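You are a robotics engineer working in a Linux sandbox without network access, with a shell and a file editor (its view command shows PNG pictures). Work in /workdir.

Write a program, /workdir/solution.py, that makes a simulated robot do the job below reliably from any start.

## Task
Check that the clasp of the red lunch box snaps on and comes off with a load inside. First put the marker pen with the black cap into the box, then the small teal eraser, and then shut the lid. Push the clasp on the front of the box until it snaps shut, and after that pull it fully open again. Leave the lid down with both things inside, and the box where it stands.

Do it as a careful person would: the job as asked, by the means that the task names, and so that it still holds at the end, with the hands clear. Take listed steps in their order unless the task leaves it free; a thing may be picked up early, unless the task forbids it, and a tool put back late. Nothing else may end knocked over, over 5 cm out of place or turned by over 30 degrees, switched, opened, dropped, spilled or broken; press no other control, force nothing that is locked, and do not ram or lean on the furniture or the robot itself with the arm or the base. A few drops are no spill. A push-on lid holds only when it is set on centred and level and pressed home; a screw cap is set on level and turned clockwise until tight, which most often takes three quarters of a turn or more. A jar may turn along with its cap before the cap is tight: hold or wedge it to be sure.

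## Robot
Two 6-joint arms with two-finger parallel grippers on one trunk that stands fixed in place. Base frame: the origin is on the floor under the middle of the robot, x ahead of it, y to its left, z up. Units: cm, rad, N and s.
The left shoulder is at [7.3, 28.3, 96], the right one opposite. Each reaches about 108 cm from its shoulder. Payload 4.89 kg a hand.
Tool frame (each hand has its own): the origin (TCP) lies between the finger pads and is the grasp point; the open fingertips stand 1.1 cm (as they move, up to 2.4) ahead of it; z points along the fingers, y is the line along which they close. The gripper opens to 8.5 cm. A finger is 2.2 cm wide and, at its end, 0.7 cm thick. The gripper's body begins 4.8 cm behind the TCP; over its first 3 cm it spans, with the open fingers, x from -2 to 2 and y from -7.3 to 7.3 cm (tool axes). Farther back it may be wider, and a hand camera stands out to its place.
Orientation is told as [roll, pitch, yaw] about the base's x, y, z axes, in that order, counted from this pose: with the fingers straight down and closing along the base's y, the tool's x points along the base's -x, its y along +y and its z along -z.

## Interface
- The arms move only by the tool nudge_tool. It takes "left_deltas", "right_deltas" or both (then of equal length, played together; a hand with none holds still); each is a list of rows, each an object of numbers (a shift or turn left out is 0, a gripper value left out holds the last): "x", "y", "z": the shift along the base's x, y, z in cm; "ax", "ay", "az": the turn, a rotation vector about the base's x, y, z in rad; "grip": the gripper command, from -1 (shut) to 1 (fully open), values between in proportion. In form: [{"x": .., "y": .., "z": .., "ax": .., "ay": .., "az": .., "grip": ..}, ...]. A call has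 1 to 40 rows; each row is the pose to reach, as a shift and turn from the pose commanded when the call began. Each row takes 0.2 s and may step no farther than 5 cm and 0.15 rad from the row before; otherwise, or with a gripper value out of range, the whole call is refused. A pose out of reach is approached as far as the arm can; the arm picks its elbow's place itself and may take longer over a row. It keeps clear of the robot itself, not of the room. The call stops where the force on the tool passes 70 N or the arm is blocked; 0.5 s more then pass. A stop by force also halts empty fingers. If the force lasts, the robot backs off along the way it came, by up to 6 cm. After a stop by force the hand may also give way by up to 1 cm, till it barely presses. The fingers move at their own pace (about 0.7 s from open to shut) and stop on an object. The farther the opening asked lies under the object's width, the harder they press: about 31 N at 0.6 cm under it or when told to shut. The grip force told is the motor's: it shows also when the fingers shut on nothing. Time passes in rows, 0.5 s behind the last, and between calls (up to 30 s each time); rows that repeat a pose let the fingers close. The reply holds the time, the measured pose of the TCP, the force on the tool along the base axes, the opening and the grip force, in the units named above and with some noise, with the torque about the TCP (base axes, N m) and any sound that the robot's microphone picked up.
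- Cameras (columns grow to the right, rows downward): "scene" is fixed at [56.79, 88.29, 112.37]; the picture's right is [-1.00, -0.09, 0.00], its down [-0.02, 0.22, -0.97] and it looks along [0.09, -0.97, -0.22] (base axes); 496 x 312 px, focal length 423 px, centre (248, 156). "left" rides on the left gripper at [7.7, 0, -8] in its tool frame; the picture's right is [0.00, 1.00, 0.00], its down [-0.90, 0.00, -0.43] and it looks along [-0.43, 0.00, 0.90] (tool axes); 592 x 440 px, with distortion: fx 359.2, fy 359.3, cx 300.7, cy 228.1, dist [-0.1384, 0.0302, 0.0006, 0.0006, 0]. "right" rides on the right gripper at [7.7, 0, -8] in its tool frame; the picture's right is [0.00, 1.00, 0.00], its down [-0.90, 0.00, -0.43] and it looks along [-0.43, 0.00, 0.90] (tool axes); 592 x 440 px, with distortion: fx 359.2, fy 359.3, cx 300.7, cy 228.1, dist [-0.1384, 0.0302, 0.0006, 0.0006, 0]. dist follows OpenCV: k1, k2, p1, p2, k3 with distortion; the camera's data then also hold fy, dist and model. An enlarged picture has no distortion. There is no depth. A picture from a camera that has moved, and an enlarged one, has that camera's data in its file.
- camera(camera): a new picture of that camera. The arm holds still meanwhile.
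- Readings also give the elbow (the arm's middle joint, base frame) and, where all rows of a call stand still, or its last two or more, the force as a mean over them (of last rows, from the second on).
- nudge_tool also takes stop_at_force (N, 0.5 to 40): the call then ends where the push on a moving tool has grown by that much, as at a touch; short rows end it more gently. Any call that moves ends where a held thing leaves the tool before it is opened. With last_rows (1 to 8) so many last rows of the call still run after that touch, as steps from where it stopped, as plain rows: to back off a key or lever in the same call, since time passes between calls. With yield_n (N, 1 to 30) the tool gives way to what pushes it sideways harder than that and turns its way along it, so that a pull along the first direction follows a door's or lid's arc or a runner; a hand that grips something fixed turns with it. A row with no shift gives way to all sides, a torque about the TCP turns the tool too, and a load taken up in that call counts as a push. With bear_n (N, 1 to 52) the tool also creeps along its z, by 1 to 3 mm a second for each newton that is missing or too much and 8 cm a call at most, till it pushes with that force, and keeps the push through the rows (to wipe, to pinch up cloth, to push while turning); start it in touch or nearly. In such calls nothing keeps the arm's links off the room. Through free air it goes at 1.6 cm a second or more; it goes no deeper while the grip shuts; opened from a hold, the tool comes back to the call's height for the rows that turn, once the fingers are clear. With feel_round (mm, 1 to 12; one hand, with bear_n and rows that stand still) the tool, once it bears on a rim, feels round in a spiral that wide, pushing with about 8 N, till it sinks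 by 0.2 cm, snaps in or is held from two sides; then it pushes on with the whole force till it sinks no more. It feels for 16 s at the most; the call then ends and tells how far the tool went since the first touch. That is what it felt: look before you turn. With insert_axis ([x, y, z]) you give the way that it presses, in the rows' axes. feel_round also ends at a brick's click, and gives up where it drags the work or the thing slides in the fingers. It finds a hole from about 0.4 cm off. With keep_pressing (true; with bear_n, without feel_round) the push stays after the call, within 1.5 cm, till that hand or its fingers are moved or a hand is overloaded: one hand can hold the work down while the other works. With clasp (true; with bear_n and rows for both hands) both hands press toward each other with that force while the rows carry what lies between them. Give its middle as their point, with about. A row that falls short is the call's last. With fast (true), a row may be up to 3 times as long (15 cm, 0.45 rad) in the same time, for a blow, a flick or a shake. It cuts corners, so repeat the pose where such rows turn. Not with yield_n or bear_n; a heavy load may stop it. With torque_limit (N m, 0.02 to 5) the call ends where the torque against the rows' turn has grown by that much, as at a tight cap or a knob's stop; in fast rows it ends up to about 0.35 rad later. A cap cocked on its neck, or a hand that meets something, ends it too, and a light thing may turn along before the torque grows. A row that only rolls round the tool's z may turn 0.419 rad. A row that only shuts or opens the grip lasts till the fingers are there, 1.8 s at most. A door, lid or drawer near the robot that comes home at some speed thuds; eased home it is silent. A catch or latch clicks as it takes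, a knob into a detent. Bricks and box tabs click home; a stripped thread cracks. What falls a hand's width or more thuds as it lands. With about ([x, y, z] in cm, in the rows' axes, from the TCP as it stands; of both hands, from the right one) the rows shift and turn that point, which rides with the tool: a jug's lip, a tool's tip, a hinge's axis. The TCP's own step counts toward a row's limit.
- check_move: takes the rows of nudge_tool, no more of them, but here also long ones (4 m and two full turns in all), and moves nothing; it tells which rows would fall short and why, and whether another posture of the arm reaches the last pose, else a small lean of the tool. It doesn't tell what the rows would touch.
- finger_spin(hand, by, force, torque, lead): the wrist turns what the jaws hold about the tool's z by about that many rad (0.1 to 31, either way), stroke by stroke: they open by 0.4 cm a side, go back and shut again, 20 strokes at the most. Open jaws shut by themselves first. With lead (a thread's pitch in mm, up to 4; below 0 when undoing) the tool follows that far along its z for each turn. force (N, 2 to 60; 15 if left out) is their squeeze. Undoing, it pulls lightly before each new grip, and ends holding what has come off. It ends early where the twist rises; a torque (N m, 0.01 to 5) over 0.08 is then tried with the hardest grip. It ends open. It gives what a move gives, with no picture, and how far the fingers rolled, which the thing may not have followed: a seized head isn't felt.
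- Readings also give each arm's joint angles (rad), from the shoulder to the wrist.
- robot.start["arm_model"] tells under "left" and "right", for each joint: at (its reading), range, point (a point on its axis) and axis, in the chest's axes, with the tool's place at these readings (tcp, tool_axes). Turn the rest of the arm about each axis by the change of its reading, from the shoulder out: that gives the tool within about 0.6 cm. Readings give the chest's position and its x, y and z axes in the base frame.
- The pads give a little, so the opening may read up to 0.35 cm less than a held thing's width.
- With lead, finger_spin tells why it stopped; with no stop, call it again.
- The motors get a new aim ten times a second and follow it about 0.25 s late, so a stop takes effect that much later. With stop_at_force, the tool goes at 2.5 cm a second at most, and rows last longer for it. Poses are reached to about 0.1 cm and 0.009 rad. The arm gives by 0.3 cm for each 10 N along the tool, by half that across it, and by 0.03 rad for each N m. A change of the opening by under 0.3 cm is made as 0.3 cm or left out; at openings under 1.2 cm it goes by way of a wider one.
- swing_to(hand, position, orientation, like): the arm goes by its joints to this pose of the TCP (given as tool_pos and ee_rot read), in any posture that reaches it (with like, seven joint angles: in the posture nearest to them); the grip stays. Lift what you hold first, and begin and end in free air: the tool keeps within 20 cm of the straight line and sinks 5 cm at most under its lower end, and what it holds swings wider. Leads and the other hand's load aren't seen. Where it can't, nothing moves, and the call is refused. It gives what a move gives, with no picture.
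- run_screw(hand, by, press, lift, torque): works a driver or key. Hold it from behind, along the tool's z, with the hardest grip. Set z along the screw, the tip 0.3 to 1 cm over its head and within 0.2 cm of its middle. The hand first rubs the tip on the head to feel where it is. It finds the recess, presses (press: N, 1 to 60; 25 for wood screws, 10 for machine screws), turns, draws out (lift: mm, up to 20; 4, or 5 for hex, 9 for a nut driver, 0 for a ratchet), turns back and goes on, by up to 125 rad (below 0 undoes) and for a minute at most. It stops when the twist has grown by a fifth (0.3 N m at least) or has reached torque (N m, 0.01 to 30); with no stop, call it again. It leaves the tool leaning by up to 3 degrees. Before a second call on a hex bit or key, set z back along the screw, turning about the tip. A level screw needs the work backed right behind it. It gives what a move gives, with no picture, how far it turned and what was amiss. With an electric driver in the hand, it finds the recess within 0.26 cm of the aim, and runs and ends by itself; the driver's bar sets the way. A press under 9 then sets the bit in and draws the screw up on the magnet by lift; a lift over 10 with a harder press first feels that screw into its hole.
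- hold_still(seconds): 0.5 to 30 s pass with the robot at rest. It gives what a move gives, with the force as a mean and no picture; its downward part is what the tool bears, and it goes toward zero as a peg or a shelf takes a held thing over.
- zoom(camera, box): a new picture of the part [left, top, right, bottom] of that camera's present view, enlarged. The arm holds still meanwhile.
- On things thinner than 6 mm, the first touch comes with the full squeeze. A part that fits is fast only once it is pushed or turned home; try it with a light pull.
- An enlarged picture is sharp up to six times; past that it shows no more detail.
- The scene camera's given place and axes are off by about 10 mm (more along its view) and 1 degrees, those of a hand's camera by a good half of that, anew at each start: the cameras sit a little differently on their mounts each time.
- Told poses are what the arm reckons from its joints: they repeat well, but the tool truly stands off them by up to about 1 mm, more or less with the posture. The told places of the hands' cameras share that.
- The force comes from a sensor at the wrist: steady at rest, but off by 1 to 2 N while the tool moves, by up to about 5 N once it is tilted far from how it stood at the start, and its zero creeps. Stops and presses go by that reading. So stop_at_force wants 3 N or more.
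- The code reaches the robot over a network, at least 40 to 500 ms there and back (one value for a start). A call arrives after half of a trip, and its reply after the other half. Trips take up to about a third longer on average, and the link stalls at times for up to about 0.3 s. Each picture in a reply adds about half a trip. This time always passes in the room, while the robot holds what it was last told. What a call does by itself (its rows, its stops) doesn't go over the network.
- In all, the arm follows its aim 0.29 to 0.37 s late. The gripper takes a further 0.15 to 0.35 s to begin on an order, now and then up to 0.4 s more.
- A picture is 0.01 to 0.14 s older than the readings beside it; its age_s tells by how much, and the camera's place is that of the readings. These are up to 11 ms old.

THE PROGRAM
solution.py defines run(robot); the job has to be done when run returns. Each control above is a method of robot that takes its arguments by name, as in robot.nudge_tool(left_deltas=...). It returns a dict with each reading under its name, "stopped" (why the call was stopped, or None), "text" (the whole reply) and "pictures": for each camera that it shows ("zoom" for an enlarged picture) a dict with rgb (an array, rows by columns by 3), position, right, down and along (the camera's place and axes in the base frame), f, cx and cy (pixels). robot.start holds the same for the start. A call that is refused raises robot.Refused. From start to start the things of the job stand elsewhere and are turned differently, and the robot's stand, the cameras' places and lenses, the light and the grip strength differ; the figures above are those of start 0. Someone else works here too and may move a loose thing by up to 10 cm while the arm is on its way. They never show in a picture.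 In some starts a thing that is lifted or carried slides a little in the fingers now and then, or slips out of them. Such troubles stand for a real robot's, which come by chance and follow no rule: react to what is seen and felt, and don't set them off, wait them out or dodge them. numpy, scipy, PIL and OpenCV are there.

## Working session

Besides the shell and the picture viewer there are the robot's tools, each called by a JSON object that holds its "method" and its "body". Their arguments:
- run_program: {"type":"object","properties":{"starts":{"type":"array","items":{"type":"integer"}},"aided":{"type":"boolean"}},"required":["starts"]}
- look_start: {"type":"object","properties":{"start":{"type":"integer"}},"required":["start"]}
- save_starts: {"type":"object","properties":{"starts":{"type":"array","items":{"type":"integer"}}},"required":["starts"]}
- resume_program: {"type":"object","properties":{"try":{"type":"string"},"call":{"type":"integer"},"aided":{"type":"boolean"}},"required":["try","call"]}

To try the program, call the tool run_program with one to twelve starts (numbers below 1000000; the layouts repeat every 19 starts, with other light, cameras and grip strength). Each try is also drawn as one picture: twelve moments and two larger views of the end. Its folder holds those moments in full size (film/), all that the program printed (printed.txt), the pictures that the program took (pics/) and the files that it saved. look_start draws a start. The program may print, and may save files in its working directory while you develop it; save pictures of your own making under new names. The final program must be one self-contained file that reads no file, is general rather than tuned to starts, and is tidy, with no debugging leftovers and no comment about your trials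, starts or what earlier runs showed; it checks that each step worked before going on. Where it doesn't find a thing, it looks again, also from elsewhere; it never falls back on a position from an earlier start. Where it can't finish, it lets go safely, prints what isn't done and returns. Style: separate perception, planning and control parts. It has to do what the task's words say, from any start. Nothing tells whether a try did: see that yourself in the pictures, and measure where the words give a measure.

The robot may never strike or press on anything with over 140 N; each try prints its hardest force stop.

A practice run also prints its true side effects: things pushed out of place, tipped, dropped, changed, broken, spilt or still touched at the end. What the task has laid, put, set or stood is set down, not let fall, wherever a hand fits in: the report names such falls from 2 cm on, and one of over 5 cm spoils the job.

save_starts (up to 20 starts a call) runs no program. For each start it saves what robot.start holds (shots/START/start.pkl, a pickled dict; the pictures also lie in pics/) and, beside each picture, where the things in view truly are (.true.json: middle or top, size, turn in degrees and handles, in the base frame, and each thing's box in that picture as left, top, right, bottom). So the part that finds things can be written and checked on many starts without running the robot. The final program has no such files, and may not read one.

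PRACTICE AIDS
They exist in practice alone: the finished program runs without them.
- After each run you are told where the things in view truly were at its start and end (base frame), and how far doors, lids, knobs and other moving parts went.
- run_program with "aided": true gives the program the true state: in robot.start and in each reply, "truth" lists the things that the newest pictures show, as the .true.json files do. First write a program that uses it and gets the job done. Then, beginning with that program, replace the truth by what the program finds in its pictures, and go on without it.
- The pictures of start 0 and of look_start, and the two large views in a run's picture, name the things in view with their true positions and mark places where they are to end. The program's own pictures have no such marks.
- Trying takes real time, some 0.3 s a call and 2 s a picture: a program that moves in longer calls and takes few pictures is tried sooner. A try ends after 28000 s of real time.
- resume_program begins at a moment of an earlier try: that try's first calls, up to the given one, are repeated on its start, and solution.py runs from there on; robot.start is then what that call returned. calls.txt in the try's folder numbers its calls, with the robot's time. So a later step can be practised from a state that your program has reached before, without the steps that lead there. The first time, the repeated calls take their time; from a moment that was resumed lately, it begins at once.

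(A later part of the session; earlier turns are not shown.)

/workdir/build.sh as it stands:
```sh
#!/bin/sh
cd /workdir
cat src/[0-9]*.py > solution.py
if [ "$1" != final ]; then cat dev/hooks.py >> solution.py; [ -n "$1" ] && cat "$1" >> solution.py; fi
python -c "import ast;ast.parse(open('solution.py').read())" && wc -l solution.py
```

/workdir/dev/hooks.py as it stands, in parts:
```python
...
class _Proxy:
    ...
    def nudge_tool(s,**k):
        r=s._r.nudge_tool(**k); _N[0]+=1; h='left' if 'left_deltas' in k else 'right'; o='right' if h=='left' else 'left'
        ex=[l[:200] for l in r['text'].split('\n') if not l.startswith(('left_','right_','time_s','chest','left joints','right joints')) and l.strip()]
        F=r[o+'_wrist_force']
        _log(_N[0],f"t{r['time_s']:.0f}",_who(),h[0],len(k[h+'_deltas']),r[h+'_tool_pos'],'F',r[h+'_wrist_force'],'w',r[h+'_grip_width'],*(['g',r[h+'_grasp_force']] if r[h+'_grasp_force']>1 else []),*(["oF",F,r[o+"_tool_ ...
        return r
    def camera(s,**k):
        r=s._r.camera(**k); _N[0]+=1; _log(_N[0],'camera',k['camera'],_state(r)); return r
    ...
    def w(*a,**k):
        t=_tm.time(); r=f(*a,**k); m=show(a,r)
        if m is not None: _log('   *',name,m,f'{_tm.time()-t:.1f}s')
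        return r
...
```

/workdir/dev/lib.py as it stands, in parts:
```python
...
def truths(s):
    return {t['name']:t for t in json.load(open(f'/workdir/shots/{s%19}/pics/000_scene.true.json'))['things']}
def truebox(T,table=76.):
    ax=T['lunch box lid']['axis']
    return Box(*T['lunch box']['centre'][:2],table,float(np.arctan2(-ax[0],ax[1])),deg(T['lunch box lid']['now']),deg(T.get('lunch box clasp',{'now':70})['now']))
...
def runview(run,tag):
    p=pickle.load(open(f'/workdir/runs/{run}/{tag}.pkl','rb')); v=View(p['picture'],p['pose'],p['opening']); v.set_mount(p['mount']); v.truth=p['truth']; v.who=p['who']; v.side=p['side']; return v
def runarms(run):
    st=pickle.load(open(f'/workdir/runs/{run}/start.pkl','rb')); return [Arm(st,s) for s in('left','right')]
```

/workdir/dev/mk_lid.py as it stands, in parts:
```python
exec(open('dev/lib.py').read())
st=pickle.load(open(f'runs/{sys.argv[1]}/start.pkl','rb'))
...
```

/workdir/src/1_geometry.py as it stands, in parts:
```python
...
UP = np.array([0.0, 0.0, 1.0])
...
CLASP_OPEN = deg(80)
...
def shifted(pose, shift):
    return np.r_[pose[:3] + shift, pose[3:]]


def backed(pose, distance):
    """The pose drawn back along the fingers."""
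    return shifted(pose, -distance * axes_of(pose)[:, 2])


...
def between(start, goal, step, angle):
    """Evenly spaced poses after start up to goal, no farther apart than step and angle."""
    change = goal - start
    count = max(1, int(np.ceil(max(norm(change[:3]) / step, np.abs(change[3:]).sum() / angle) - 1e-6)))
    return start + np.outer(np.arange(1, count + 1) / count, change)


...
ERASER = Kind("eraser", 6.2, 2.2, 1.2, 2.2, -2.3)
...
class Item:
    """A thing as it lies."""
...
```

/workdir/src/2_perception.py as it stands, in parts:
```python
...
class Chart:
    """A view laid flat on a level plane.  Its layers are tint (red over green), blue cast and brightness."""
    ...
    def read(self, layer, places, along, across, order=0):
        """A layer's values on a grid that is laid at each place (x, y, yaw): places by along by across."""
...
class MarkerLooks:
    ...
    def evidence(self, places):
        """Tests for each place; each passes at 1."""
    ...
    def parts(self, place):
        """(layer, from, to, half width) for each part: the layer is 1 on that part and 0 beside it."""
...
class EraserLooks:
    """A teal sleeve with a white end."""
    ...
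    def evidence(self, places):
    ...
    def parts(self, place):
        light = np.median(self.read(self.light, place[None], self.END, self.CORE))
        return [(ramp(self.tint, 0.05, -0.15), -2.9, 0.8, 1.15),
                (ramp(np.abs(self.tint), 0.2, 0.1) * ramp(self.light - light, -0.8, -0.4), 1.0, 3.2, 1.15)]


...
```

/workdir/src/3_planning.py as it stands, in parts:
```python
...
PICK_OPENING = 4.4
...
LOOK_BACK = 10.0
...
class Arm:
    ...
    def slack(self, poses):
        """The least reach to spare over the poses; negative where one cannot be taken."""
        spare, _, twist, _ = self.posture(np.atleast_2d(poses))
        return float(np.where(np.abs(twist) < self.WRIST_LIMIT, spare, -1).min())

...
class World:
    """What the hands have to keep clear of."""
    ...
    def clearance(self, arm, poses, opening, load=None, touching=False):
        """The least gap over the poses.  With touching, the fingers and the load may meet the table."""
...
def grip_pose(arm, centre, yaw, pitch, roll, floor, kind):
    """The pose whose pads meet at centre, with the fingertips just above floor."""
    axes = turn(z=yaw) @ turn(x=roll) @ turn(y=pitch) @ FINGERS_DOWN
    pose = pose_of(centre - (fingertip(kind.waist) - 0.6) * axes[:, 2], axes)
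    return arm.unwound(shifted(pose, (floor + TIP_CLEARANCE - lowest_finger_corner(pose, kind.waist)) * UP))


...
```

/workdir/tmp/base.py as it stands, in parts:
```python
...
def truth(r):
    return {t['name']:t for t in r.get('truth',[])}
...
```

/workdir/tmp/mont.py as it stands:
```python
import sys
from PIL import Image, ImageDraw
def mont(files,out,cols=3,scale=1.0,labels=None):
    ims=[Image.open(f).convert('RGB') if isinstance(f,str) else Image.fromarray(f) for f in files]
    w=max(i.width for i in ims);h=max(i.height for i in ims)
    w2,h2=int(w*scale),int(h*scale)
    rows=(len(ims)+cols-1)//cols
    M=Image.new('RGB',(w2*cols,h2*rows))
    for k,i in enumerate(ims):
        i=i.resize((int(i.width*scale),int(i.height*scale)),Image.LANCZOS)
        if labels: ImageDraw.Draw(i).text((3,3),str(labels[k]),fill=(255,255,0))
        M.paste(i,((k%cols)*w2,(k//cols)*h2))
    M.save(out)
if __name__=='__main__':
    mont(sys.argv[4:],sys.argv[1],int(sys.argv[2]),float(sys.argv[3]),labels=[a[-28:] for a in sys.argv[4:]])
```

View /workdir/tmp/a.png

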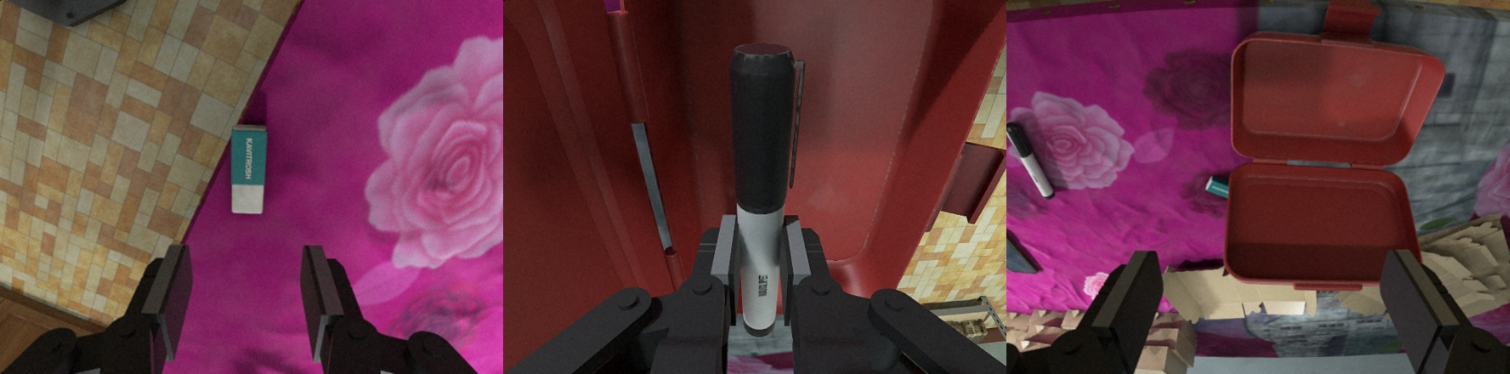

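```bash
cd /workdir && python - <<'EOF'
exec(open('dev/lib.py').read())
v=runview('015_start10','v037l'); t=v.truth['eraser']
ch=Chart(v,np.array(t['centre']),10,76.6); L=EraserLooks(ch)
for p in ([*t['centre'][:2],deg(t['yaw'])],[t['centre'][0]-1.68,t['centre'][1]+1.43,deg(t['yaw']-143.9)]):
    P=np.array([p]); print(np.array(L.evidence(P)).ravel(), 'end tint/light/cast',[ch.read(l,P,L.END,L.CORE).mean().round(2) for l in (L.tint,L.light,L.cast)],'sleeve',[ch.read(l,P,L.SLEEVE,L.CORE).mean().round(2) for l in (L.tint,L.light,L.cast)])
    for q in ([*t['centre'][:2],deg(t['yaw'])],[t['centre'][0]-1.68,t['centre'][1]+1.43,deg(t['yaw']-143.9)]):
        print('   cover',[ch.read(cv2.GaussianBlur(layer,(0,0),1.0),np.array([q]),np.arange(lo,hi+.01,.25),np.linspace(-h,h,7),order=1).sum().round() for layer,lo,hi,h in L.parts(P[0])])
arms=runarms('015_start18'); T=truths(18); box=truebox(T); box=replace(box,clasp=CLASP_OPEN)
for e in ([82.2,11.6],[82.44,11.78]):
  it=Item(ERASER,np.r_[e,76.6],deg(61)); w=World(76.,box)
  for arm in arms:
    for pitch in (0,12,-12,23,-21,34,-34,45,-45):
        for flip,roll in itertools.product((0,np.pi),(0,-.15,.15,-.3,.3)):
            pose=grip_pose(arm,it.centre,it.yaw+flip,deg(pitch),roll,76.,ERASER)
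            poses=np.vstack([between(backed(pose,LOOK_BACK),pose,1.0,1),backed(pose,LOOK_BACK),shifted(pose,4*UP)])
            sl=arm.slack(poses); g=w.clearance(arm,poses,PICK_OPENING,touching=True)
            if sl>1 and g>-0.2: print(e,arm.side,pitch,round(flip),roll,round(sl,1),round(g,2))
EOF
```

```text
[2.18 1.96 1.99 2.58 3.84] end tint/light/cast [np.float32(0.0), np.float32(5.81), np.float32(-0.02)] sleeve [np.float32(-0.26), np.float32(5.16), np.float32(-0.01)]
   cover [np.float32(82.0), np.float32(49.0)]
   cover [np.float32(73.0), np.float32(59.0)]
[2.4  1.82 1.9  1.38 4.95] end tint/light/cast [np.float32(0.01), np.float32(5.44), np.float32(-0.08)] sleeve [np.float32(-0.17), np.float32(5.09), np.float32(0.03)]
   cover [np.float32(82.0), np.float32(49.0)]
   cover [np.float32(73.0), np.float32(62.0)]
[82.2, 11.6] left 34 3 0 10.0 0.01
[82.2, 11.6] left 34 3 -0.15 5.3 0.38
[82.2, 11.6] left -34 0 0 10.0 0.01
[82.2, 11.6] left -34 0 0.15 5.3 0.38
[82.2, 11.6] left 45 0 0 1.7 -0.11
[82.2, 11.6] left 45 3 0 9.6 0.72
[82.2, 11.6] left 45 3 -0.15 5.6 0.26
[82.2, 11.6] left 45 3 -0.3 1.5 0.47
[82.2, 11.6] left -45 0 0 9.6 0.58
[82.2, 11.6] left -45 0 -0.15 13.5 0.43
[82.2, 11.6] left -45 0 0.15 5.6 0.26
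[82.2, 11.6] left -45 0 -0.3 15.7 0.22
[82.2, 11.6] left -45 0 0.3 1.5 0.47
[82.2, 11.6] left -45 3 0 1.7 -0.11
[82.2, 11.6] right 23 3 -0.3 4.5 0.24
[82.2, 11.6] right -21 0 0.3 3.7 0.2
[82.2, 11.6] right 34 3 0 11.3 0.01
[82.2, 11.6] right 34 3 -0.15 10.0 0.38
[82.2, 11.6] right 34 3 -0.3 8.5 0.78
[82.2, 11.6] right -34 0 0 11.3 0.01
[82.2, 11.6] right -34 0 0.15 10.0 0.38
[82.2, 11.6] right -34 0 0.3 8.5 0.78
[82.2, 11.6] right 45 3 0 13.6 0.72
[82.2, 11.6] right 45 3 -0.15 12.5 1.04
[82.2, 11.6] right 45 3 -0.3 11.4 1.43
[82.2, 11.6] right -45 0 0 13.6 0.58
[82.2, 11.6] right -45 0 -0.15 14.5 0.43
[82.2, 11.6] right -45 0 0.15 12.5 0.81
[82.2, 11.6] right -45 0 -0.3 15.2 0.22
[82.2, 11.6] right -45 0 0.3 11.4 0.97
[82.44, 11.78] left 34 3 0 9.9 -0.15
[82.44, 11.78] left 34 3 -0.15 5.2 0.21
[82.44, 11.78] left -34 0 0 9.9 -0.15
[82.44, 11.78] left -34 0 0.15 5.2 0.21
[82.44, 11.78] left 45 0 0 1.5 0.11
[82.44, 11.78] left 45 3 0 9.6 0.55
[82.44, 11.78] left 45 3 -0.15 5.5 0.04
[82.44, 11.78] left 45 3 -0.3 1.4 0.29
[82.44, 11.78] left -45 0 0 9.6 0.55
[82.44, 11.78] left -45 0 -0.15 13.4 0.27
[82.44, 11.78] left -45 0 0.15 5.5 0.04
[82.44, 11.78] left -45 0 -0.3 15.6 0.06
[82.44, 11.78] left -45 0 0.3 1.4 0.29
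[82.44, 11.78] left -45 3 0 1.5 0.11
[82.44, 11.78] right 23 3 -0.3 4.2 0.3
[82.44, 11.78] right -21 0 0.3 3.4 0.31
[82.44, 11.78] right 34 3 0 11.0 -0.15
[82.44, 11.78] right 34 3 -0.15 9.7 0.21
[82.44, 11.78] right 34 3 -0.3 8.2 0.64
[82.44, 11.78] right -34 0 0 11.0 -0.15
[82.44, 11.78] right -34 0 0.15 9.7 0.21
[82.44, 11.78] right -34 0 0.3 8.2 0.64
[82.44, 11.78] right 45 3 0 13.2 0.55
[82.44, 11.78] right 45 3 -0.15 12.2 0.88
[82.44, 11.78] right 45 3 -0.3 11.1 1.26
[82.44, 11.78] right -45 0 0 13.2 0.55
[82.44, 11.78] right -45 0 -0.15 14.2 0.27
[82.44, 11.78] right -45 0 0.15 12.2 0.81
[82.44, 11.78] right -45 0 -0.3 14.9 0.06
[82.44, 11.78] right -45 0 0.3 11.1 0.97
```

```bash
cd /workdir && for d in runs/01[025]_start*; do echo -n "${d#runs/} "; grep -m1 'lead<pull_off' $d/log.txt | grep -o ' g [0-9.]*' | tr '\n' ' '; echo -n '| '; done; echo; grep -E '^9[3-7] ' runs/015_start16/log.txt | cut -c1-420; cat dev/shape.py | head -30; ls runs/007_start4 runs/007_start4/pics | head -60 | tr '\n' ' '
```

```text
010_start2  g 38.9 | 010_start4  g 42.4 | 012_start0  g 31.1 | 012_start1  g 19.8 | 012_start3  g 37.7 | 012_start5  g 41.1 | 012_start6  g 27.7 | 012_start7  g 40.9 | 015_start10 | 015_start11  g 20.3 | 015_start12  g 30.6 | 015_start13  g 28.7 | 015_start14  g 20.4 | 015_start15  g 31.8 | 015_start16  g 21.6 | 015_start17  g 28.2 | 015_start18 | 015_start22  g 31.6 | 015_start8  g 34.8 | 015_start9  g 39.2 | 
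93 t206 lead<pull_off<open_clasp r 3 [65.02, 27.06, 83.12] F [14.7, -0.1, 6.0] w 3.0 g 21.4 oF [-5.5, 0.5, 46.1] [74.95, 25.03]  clasp=0.4
94 t208 lead<pull_off<open_clasp r 3 [64.79, 27.1, 83.1] F [15.4, -0.1, 4.5] w 3.0 g 21.7 oF [-6.0, 0.3, 46.4] [74.93, 25.03]  mar=([77.0, 24.0, 77.3], 79.0, 0) era=([72.7, 25.7, 77.0], -101.0, 0)
95 t209 lead<pull_off<open_clasp r 3 [64.6, 27.12, 83.04] F [14.7, 0.0, 6.2] w 2.96 g 21.7 oF [-6.1, 0.5, 46.1] [74.91, 25.03] 
96 t211 lead<pull_off<open_clasp r 3 [63.93, 27.38, 82.66] F [1.0, 0.4, 3.9] w 0.0 g 15.4  lun=([75.1, 25.0, 78.2], -101.0, 0) clasp=0.0 stopped in row 3 (right hand): the held thing left the tool; the commanded pose is now the measured one
97 t213 move<clear_hands l 20 [63.08, 31.62, 99.28] F [0.0, -0.2, 1.0] w 8.5  lun=([75.1, 25.0, 78.1], -101.0, 0) stops so far: 1 stopped in row 11 (left hand): the arm was blocked (arm near the other arm); the commanded pose is now the measured one
import sys; sys.argv=['x','0.0']
sys.path.insert(0,'dev'); sys.path.insert(0,'tmp')
from calib0 import *
from mont import mont
from scipy.ndimage import map_coordinates
R0=np.diag([-1.,1.,-1.])
def project(v,X):
    c=(X-v.o)@v.A
    return c[:,:2]/c[:,2:]
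def pix(v,n):
    k=v.dist; x,y=n.T; r2=x*x+y*y; s=1+k[0]*r2+k[1]*r2*r2
    return np.c_[v.K[0,2]+v.K[0,0]*(x*s+2*k[2]*x*y+k[3]*(r2+2*x*x)), v.K[1,2]+v.K[1,1]*(y*s+k[2]*(r2+2*y*y)+2*k[3]*x*y)]-0.5
def red(rgb):
    r,g,b=cv2.GaussianBlur(rgb.astype(np.float32),(0,0),0.8).transpose(2,0,1)
    c=r-g
    m=((c>0.42*r)&(c>14)&(b-g<0.2*c)&(g-b<0.3*c)).astype(np.uint8)
    return cv2.morphologyEx(m,cv2.MORPH_CLOSE,np.ones((3,3),np.uint8))
def sdf(m):
    return np.where(m>0,0.5-cv2.distanceTransform(m,cv2.DIST_L2,5),cv2.distanceTransform(1-m,cv2.DIST_L2,5)-0.5)
def ring(hu,hv,r,z):
    a=np.radians(np.linspace(0,90,5)); q=np.c_[hu-r+r*np.cos(a),hv-r+r*np.sin(a)]
    q=np.vstack([q*s for s in ((1,1),(1,-1),(-1,1),(-1,-1))])
    return np.c_[q,np.full(len(q),z)]
def block(u,v,z): return np.array([[a,b,c] for a in u for b in v for c in z],float)
P0=dict(hu=6.9,hv=10.5,r=2.3,zb=4.3,t1=0.6,z1=0.9,t0=1.4, lt1=0.4,lz1=6.6,lt2=1.3,lz2=7.4,lz0=4.45, lip=7.3, cw=2.2,cin=7.5,cout=7.75,ctop=5.95,tab=8.4,hook=7.0)
def bodies(p,lid,cl):
    base=np.vstack([ring(p['hu']-t,p['hv']-t,max(p['r']-t,.3),z) for t,z in((0,p['zb']),(p['t1'],p['z1']),(p['t0'],0))])
    L=np.vstack([ring(p['hu']-t,p['hv']-t,max(p['r']-t,.3),z) for t,z in((0,p['lz0']),(p['lt1'],p['lz1']),(p['lt2'],p['lz2']))])
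    lip=block((-p['lip'],-6.5),(-3.5,3.5),(4.7,5.6))
    H=np.array([7.1,0,4.4]); Rl=rot([0,np.radians(lid),0])
runs/007_start4: calls.txt film film.png l1.pkl l1.png l2.pkl l2.png l3.pkl l3.png pics printed.txt solution.py  runs/007_start4/pics: 031_right.json 031_right.png 039_right.json 039_right.png 041_right.json 041_right.png 052_right.json 052_right.png 
```

```bash
cd /workdir && cat > dev/x_zoom.py <<'EOF'

def run(robot):
    r=robot.start
    base=np.r_[r['right_tool_pos'],r['right_ee_rot']]
    robot.nudge_tool(right_deltas=[dict(x=-1.0*k,z=0.3*k) for k in (1,2,3,4,4)])
    def shot(cam,pt,half,name):
        p=robot.camera(camera=cam)['pictures'][cam]
        d=np.array(pt)-p['position']; z=d@p['along']
        x=p['cx']+p['f']*(d@p['right'])/z; y=p['cy']+p['f']*(d@p['down'])/z
        h,w=p['rgb'].shape[:2]
        b=[int(max(0,x-half)),int(max(0,y-half*.75)),int(min(w,x+half)),int(min(h,y+half*.75))]
        print(name,b)
        cv2.imwrite(name+'.png',robot.zoom(camera=cam,box=b)['pictures']['zoom']['rgb'][...,::-1])
    shot('scene',[67.5,26.5,80.5],26,'zs')
    shot('right',[67.5,26.5,80.5],110,'zr')
EOF
./build.sh dev/x_zoom.py; python tmp/mont.py tmp/a.png 3 0.8 runs/007_start4/l1.png runs/007_start4/l2.png runs/007_start4/l3.png
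```

```text
1504 solution.py
```

View /workdir/tmp/a.png

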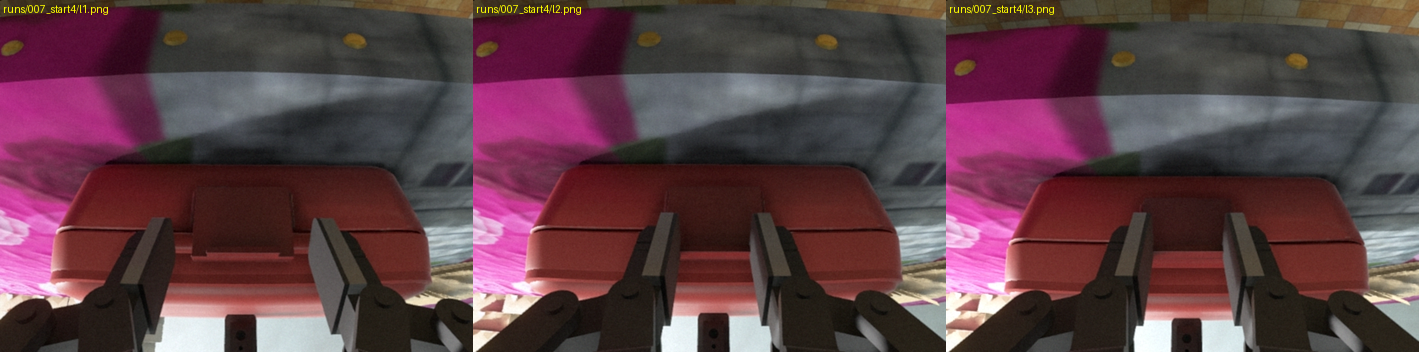

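{"method": "resume_program", "body": {"try": "015_start16", "call": 86}}

```text
start 16: the program ran to its end; ended at 197 s after 5 calls; force stops 0; side effects: lunch box lid is still touched; picture: runs/016_start16/film.png
truly, at the start (base frame, cm): marker pen middle [83.9, -14.1, 76.9], turned 88.0 degrees; lunch box middle [74.8, 25.1, 78.1], turned -101.0 degrees; eraser middle [70.4, -14.3, 76.6], turned -167.0 degrees; lunch box lid middle [85.8, 22.9, 87.0], turned to 105.0 degrees (shut 0.0, open 105.0); lunch box clasp middle [66.3, 26.8, 78.8], turned to 70.1 degrees (shut 0.0, open 80.0)
truly, at the end (base frame, cm): marker pen middle [77.0, 24.0, 77.3], turned 78.0 degrees; lunch box middle [75.1, 25.0, 78.1], turned -101.0 degrees; lunch box lid middle [74.8, 25.1, 82.7], turned to -0.0 degrees (shut 0.0, open 105.0); lunch box clasp middle [67.6, 26.5, 80.3], turned to 0.0 degrees (shut 0.0, open 80.0); near lid corner tab middle [101.1, 24.8, 78.9], turned to 41.9 degrees (shut 90.0, open 0.0); near lid side flap middle [101.7, 18.9, 77.4], turned to 31.9 degrees (shut 90.0, open 0.0); near lid corner tab middle [100.0, 39.1, 76.1], turned to 0.0 degrees (shut 90.0, open 0.0); near front hook tab middle [96.5, 47.8, 79.0], turned to 36.0 degrees (shut 90.0, open 0.0); tuck flap middle [95.2, 48.4, 76.1], turned to 0.0 degrees (shut 90.0, open 0.0); tuck flap middle [97.1, 47.8, 76.2], turned to 0.0 degrees (shut 90.0, open 0.0); near lid corner tab middle [103.4, 39.5, 76.2], turned to 0.0 degrees (shut 90.0, open 0.0); front wall middle [98.3, 48.1, 77.2], turned to -0.1 degrees (shut 90.0, open 0.0); front wall middle [104.2, 40.8, 78.0], turned to 13.0 degrees (shut 90.0, open 0.0); near lid corner tab middle [104.3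, 39.8, 76.3], turned to 0.0 degrees (shut 90.0, open 0.0); tuck flap middle [98.2, 48.3, 76.3], turned to 0.0 degrees (shut 90.0, open 0.0); tuck flap middle [97.9, 49.6, 76.4], turned to 0.0 degrees (shut 90.0, open 0.0)
truly, parts that move: lunch box lid turns from 0 (shut) to 105 (open) degrees: 105 at the start, -0 to 105 on the way, -0 at the end; lunch box clasp turns from 0 (shut) to 80 (open) degrees: 70.1 at the start, -0 to 70.4 on the way, 0 at the end; near front hook tab turns from 90 (shut) to 0 (open) degrees: 20 at the start, 20 to 36 on the way, 36 at the end; near back hook tab turns from 90 (shut) to 0 (open) degrees: 62 at the start, 62 to 62 on the way, 62 at the end; near end wall turns from 90 (shut) to 0 (open) degrees: 38 at the start, 38 to 38 on the way, 38 at the end; near lid corner tab turns from 90 (shut) to 0 (open) degrees: 0 at the start, 0 to 0 on the way, 0 at the end; front wall turns from 90 (shut) to 0 (open) degrees: 52 at the start, -0.1 to 52 on the way, -0.1 at the end; far lid side flap turns from 90 (shut) to 0 (open) degrees: 88.7 at the start, 88.7 to 88.7 on the way, 88.7 at the end
zs [138, 228, 190, 267]
zr [204, 248, 424, 413]
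```

```bash
cd /workdir; ls; wc -l src/*; ls runs | tail -5; ls runs/016_start16
```

```text
build.sh
dev
pics
runs
shots
solution.py
src
src_v1
start0
tmp
  212 src/1_geometry.py
  365 src/2_perception.py
  319 src/3_planning.py
  116 src/4_control.py
  402 src/5_job.py
 1414 total
015_start18
015_start22
015_start8
015_start9
016_start16
calls.txt
film
film.png
pics
printed.txt
solution.py
zr.png
zs.png
```

View /workdir/runs/016_start16/zs.png

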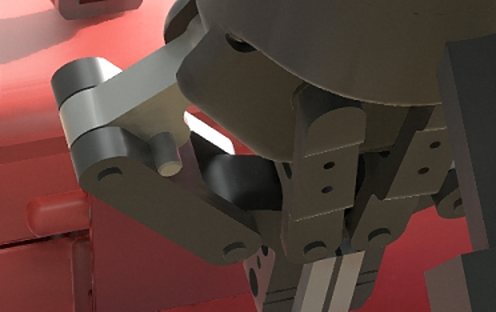

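View /workdir/runs/016_start16/zr.png

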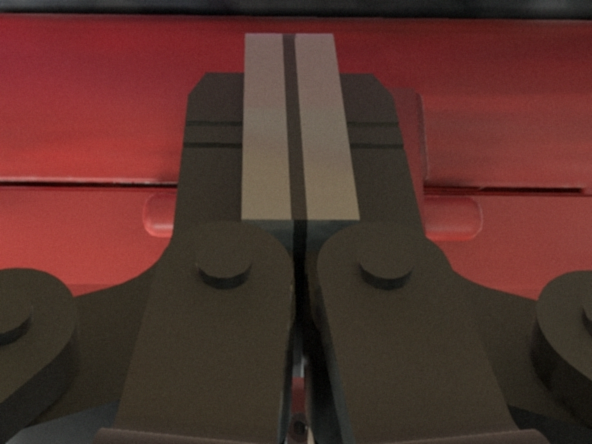

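```bash
cd /workdir; cat src/1_geometry.py src/4_control.py
```

```text
"""Try the clasp of the red lunch box with a load inside.

The robot puts the marker pen and then the eraser into the box, eases the lid down, pushes the clasp until it
snaps and pulls it fully open again.  While one hand works the clasp, the other holds the box still.

Units are cm, rad and N.  A pose is [x, y, z, roll, pitch, yaw] of a hand's TCP in the base frame.  Box
coordinates are u (from the clasp to the hinge), v (to the left) and z (up), from the middle of its foot.
"""
import heapq
import itertools
from dataclasses import dataclass, replace

import cv2
import numpy as np
from numpy import radians as deg
from numpy.linalg import norm
from scipy.ndimage import map_coordinates
from scipy.optimize import least_squares, minimize
from scipy.spatial.transform import Rotation


class Trouble(Exception):
    """A step that did not work; the text says why."""


# ======================================================================================================
# Geometry: the shapes of the hand and of the things
# ======================================================================================================

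FINGERS_DOWN = np.diag([-1.0, 1.0, -1.0])
UP = np.array([0.0, 0.0, 1.0])
FULL_OPENING = 8.5
FINGER_HALF_WIDTH = 1.1
CAMERA_PLACE = np.array([7.7, 0.0, -8.0])

BOX_HALF = np.array([6.9, 10.5])
BOX_CORNER = 2.4
BOX_FLOOR = 0.4
BOX_RIM = 4.3
BOX_TOP = 7.4
LID_HINGE = np.array([7.1, 0.0, 4.4])
LID_LENGTH = 14.0
LID_OPEN = deg(105)
CLASP_HINGE = np.array([-7.1, 0.0, 2.8])
CLASP_OPEN = deg(80)
CLASP_WIDTH = 4.4
TAB_WIDTH = 3.0
TAB_HEIGHT = 5.8
CLASP_FACE = -7.8


def turn(x=0.0, y=0.0, z=0.0):
    """The rotation about the fixed x, y and z axes, in that order."""
    return Rotation.from_euler("xyz", [x, y, z]).as_matrix()


def wrap(angle, period=2 * np.pi):
    return (angle + period / 2) % period - period / 2


def axes_of(pose):
    """The tool's axes, as columns, of one pose or of many."""
    return Rotation.from_euler("xyz", pose[..., 3:]).as_matrix() @ FINGERS_DOWN


def pose_of(position, axes):
    return np.r_[position, Rotation.from_matrix(axes @ FINGERS_DOWN).as_euler("xyz")]


def shifted(pose, shift):
    return np.r_[pose[:3] + shift, pose[3:]]


def backed(pose, distance):
    """The pose drawn back along the fingers."""
    return shifted(pose, -distance * axes_of(pose)[:, 2])


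def carried(pose, old, new, spin):
    """The pose moved along with a thing that went from old to new and turned by spin."""
    return np.r_[new + turn(z=spin) @ (pose[:3] - old), pose[3:5], pose[5] + spin]


def between(start, goal, step, angle):
    """Evenly spaced poses after start up to goal, no farther apart than step and angle."""
    change = goal - start
    count = max(1, int(np.ceil(max(norm(change[:3]) / step, np.abs(change[3:]).sum() / angle) - 1e-6)))
    return start + np.outer(np.arange(1, count + 1) / count, change)


def fingertip(opening):
    """How far the fingertips stand ahead of the TCP."""
    return float(np.interp(opening, [0, 2, 3, 4.4, 6, 7, 8.5], [2.4, 2.4, 2.36, 2.2, 1.9, 1.63, 1.1]))


def lowest_finger_corner(pose, opening):
    corners = block((-FINGER_HALF_WIDTH, FINGER_HALF_WIDTH), (-opening / 2 - 0.7, opening / 2 + 0.7),
                    (fingertip(opening),))
    return pose[2] + (corners @ axes_of(pose)[2]).min()


def block(*spans):
    return np.array(list(itertools.product(*spans)), float)


def rounded_tray(*layers):
    """Corner points of a tray with the box's outline; a layer is (inset, height)."""
    arc = np.linspace(0, np.pi / 2, 5)
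    points = []
    for inset, height in layers:
        quarter = BOX_HALF - BOX_CORNER + (BOX_CORNER - inset) * np.c_[np.cos(arc), np.sin(arc)]
        points += [np.c_[quarter * signs, np.full(len(arc), height)] for signs in block((1, -1), (1, -1))]
    return np.vstack(points)


BASE_SHAPE = rounded_tray((0, 4.25), (0.84, 0.4), (1.4, 0))
LID_SHAPES = [rounded_tray((0, 4.55), (0.3, 6.85), (0.8, 7.2), (1.4, BOX_TOP)),
              block((-7.38, -6.5), (-3.5, 3.5), (4.7, 5.6))]
CLASP_SHAPES = [block((-7.83, -7.0), (-2.15, 2.15), (2.6, 5.85)), block((-8.3, -7.5), (-1.5, 1.5), (5.6, 5.9))]


def swing(points, hinge, angle):
    return (points - hinge) @ turn(y=angle).T + hinge


def outline_distance(points):
    """Signed level distance of points in box coordinates from the box's outline."""
    over = np.abs(points[..., :2]) - BOX_HALF + BOX_CORNER
    return norm(np.maximum(over, 0), axis=-1) + np.minimum(over.max(axis=-1), 0) - BOX_CORNER


def tray_distance(points, floor, rim, taper):
    """Distance of points in box coordinates from the walls and the floor of one half of the box."""
    rise = (points[..., 2] - floor) / (rim - floor)
    side = outline_distance(points) + taper * (1 - np.clip(rise, 0, 1))
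    beyond = np.maximum(np.abs(rise - 0.5) - 0.5, 0) * abs(rim - floor)
    wall = np.hypot(np.maximum(np.abs(side + 0.1) - 0.1, 0), beyond)
    return wall, np.hypot(np.maximum(side, 0), points[..., 2] - floor)


@dataclass(frozen=True)
class Box:
    """Where the lunch box stands, and how far its lid and its clasp are open."""
    x: float
    y: float
    table: float
    yaw: float
    lid: float
    clasp: float

    @property
    def axes(self):
        return turn(z=self.yaw)

    def moved(self, shift):
        return replace(self, x=self.x + shift[0], y=self.y + shift[1])

    def place(self, points):
        return np.asarray(points, float) @ self.axes.T + [self.x, self.y, self.table]

    def local(self, points):
        return (np.asarray(points, float) - [self.x, self.y, self.table]) @ self.axes

    def bodies(self):
        """The box as convex bodies, each given by its corner points."""
        return [self.place(shape) for shape in
                [BASE_SHAPE] + [swing(shape, LID_HINGE, self.lid) for shape in LID_SHAPES]
                + [swing(shape, CLASP_HINGE, -self.clasp) for shape in CLASP_SHAPES]]

    def distance(self, points):
        """Distance from the walls, the lid and the clasp."""
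        local = self.local(points)
        wall, _ = tray_distance(local, 0, BOX_RIM, 0.9)
        lid = np.minimum(*tray_distance(swing(local, LID_HINGE, -self.lid), BOX_TOP, LID_HINGE[2], 0.4))
        clasp = np.abs(swing(local, CLASP_HINGE, self.clasp) - [-7.7, 0, 4.3]) - [0.7, CLASP_WIDTH / 2, 1.7]
        return np.minimum(np.minimum(wall, lid), norm(np.maximum(clasp, 0), axis=-1))

    def holds(self, item):
        return bool(outline_distance(self.local(item.ends())).max() < -0.3)


@dataclass(frozen=True)
class Kind:
    """A thing to be put in: its size, its width where it is gripped, and the u at which it should lie."""
    name: str
    length: float
    width: float
    height: float
    waist: float
    berth: float


MARKER = Kind("marker pen", 13.5, 2.0, 1.8, 1.7, 2.0)
ERASER = Kind("eraser", 6.2, 2.2, 1.2, 2.2, -2.3)


@dataclass(frozen=True, eq=False)
class Item:
    """A thing as it lies."""
    kind: Kind
    centre: np.ndarray
    yaw: float

    def ends(self):
        half = turn(z=self.yaw)[:, 0] * (self.kind.length - self.kind.width) / 2
        return np.array([self.centre - half, self.centre + half])

    def distance(self, points):
        half = np.array([self.kind.length, self.kind.width, self.kind.height]) / 2
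        return norm(np.maximum(np.abs((points - self.centre) @ turn(z=self.yaw)) - half, 0), axis=-1)


# ======================================================================================================
# Control: moving a hand, feeling and looking
# ======================================================================================================

class Link:
    """The connection to the robot, its latest readings and the clicks heard so far."""

    def __init__(self, robot):
        self.robot, self.reading, self.clicks = robot, robot.start, 0

    def nudge(self, **arguments):
        try:
            self.reading = self.robot.nudge_tool(**arguments)
        except self.robot.Refused as refusal:
            raise Trouble(f"a move was refused ({refusal})") from refusal
        self.clicks += any("click" in line for line in self.reading["text"].splitlines() if "heard" in line)
        return self.reading

    def picture(self, camera):
        return self.robot.camera(camera=camera)["pictures"][camera]


class Hand:
    """One arm with its gripper and camera.  It keeps track of the pose that was last commanded."""
    ROW_TURN = 0.12
    CALL_TURN = 2.0
    CALL_ROWS = 40

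    def __init__(self, link, side):
        self.link, self.side = link, side
        self.arm = Arm(link.robot.start, side)
        self.mount = np.zeros(6)
        self.pose, self.opening = self.measured(), self.width
        self.pose_is_sure = True

    def measured(self):
        reading = self.link.reading
        return self.arm.unwound(np.r_[reading[self.side + "_tool_pos"], reading[self.side + "_ee_rot"]])

    @property
    def width(self):
        return float(self.link.reading[self.side + "_grip_width"])

    @property
    def force(self):
        return np.array(self.link.reading[self.side + "_wrist_force"], float)

    def view(self, picture):
        view = View(picture, self.measured(), self.width)
        view.set_mount(self.mount)
        return view

    def look(self):
        return self.view(self.link.picture(self.side))

    def row(self, pose):
        spin = Rotation.from_matrix(axes_of(pose) @ axes_of(self.pose).T).as_rotvec()
        row = dict(zip(("x", "y", "z", "ax", "ay", "az"), np.r_[pose[:3] - self.pose[:3], spin].tolist()))
        return dict(row, grip=float(np.clip(2 * self.opening / FULL_OPENING - 1, -1, 1)))

    def play(self, poses, **options):
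        """Run through the poses, one a row; False if the hand was stopped or fell short."""
        poses = list(poses)
        while poses:
            turned = np.abs(np.array(poses[:self.CALL_ROWS])[:, 3:] - self.pose[3:]).sum(axis=1)
            count = int(np.argmax(np.r_[turned, np.inf] > self.CALL_TURN))
            reading = self.link.nudge(**{self.side + "_deltas": [self.row(pose) for pose in poses[:count]]}, **options)
            self.pose, poses = poses[count - 1], poses[count:]
            if reading["stopped"] or "out of reach" in reading["text"]:
                self.pose, self.pose_is_sure = self.measured(), False
                return False
        return True

    def trace(self, goals, step, pause=0):
        """The rows along straight lines through the goals, with pause more rows at each."""
        poses = [self.pose]
        for goal in goals:
            poses += [*between(poses[-1], goal, step, self.ROW_TURN), *[goal] * pause]
        return poses[1:]

    def move(self, *goals, step=3.0):
        """Go through free air by way of the goals; False if the hand did not get there."""
        arrived = self.play(self.trace(goals, step, pause=1 if self.pose_is_sure else 2))
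        if arrived and not self.pose_is_sure:
            self.pose, self.pose_is_sure = self.measured(), True
        return arrived

    def lead(self, goals, step):
        """Follow a path without a pause, in touch with something; False if the hand was stopped."""
        return self.play(self.trace(goals, step) + [goals[-1]] * 2)

    def feel(self, goal, force=4.0, slow_for=1.5):
        """Go toward the goal, the last part slowly; True if something was touched on the way."""
        distance = norm(goal[:3] - self.pose[:3])
        nearly = goal + (self.pose - goal) * min(1.0, slow_for / max(distance, 1e-6))
        poses = np.vstack([between(self.pose, nearly, 0.5, 0.05), between(nearly, goal, 0.12, 0.05)])
        return not self.play(poses, stop_at_force=force)

    def set_opening(self, opening):
        if abs(opening - self.opening) > 0.05:
            self.opening = opening
            self.play([self.pose])

    def press(self, direction, force, reach, unloaded):
        """Creep along the direction until the push is that hard; False if it is not within reach.

        Unlike a stop at a touch, this leaves the other hand's push as it is.
        """
        start = self.pose
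        while (missing := force - (unloaded - self.force) @ direction) > 0:
            step = np.clip(missing / 35, 0.2, 0.7)
            if norm((self.pose - start)[:3]) > reach or not self.lead([shifted(self.pose, step * direction)], 0.25):
                return False
        return True
```

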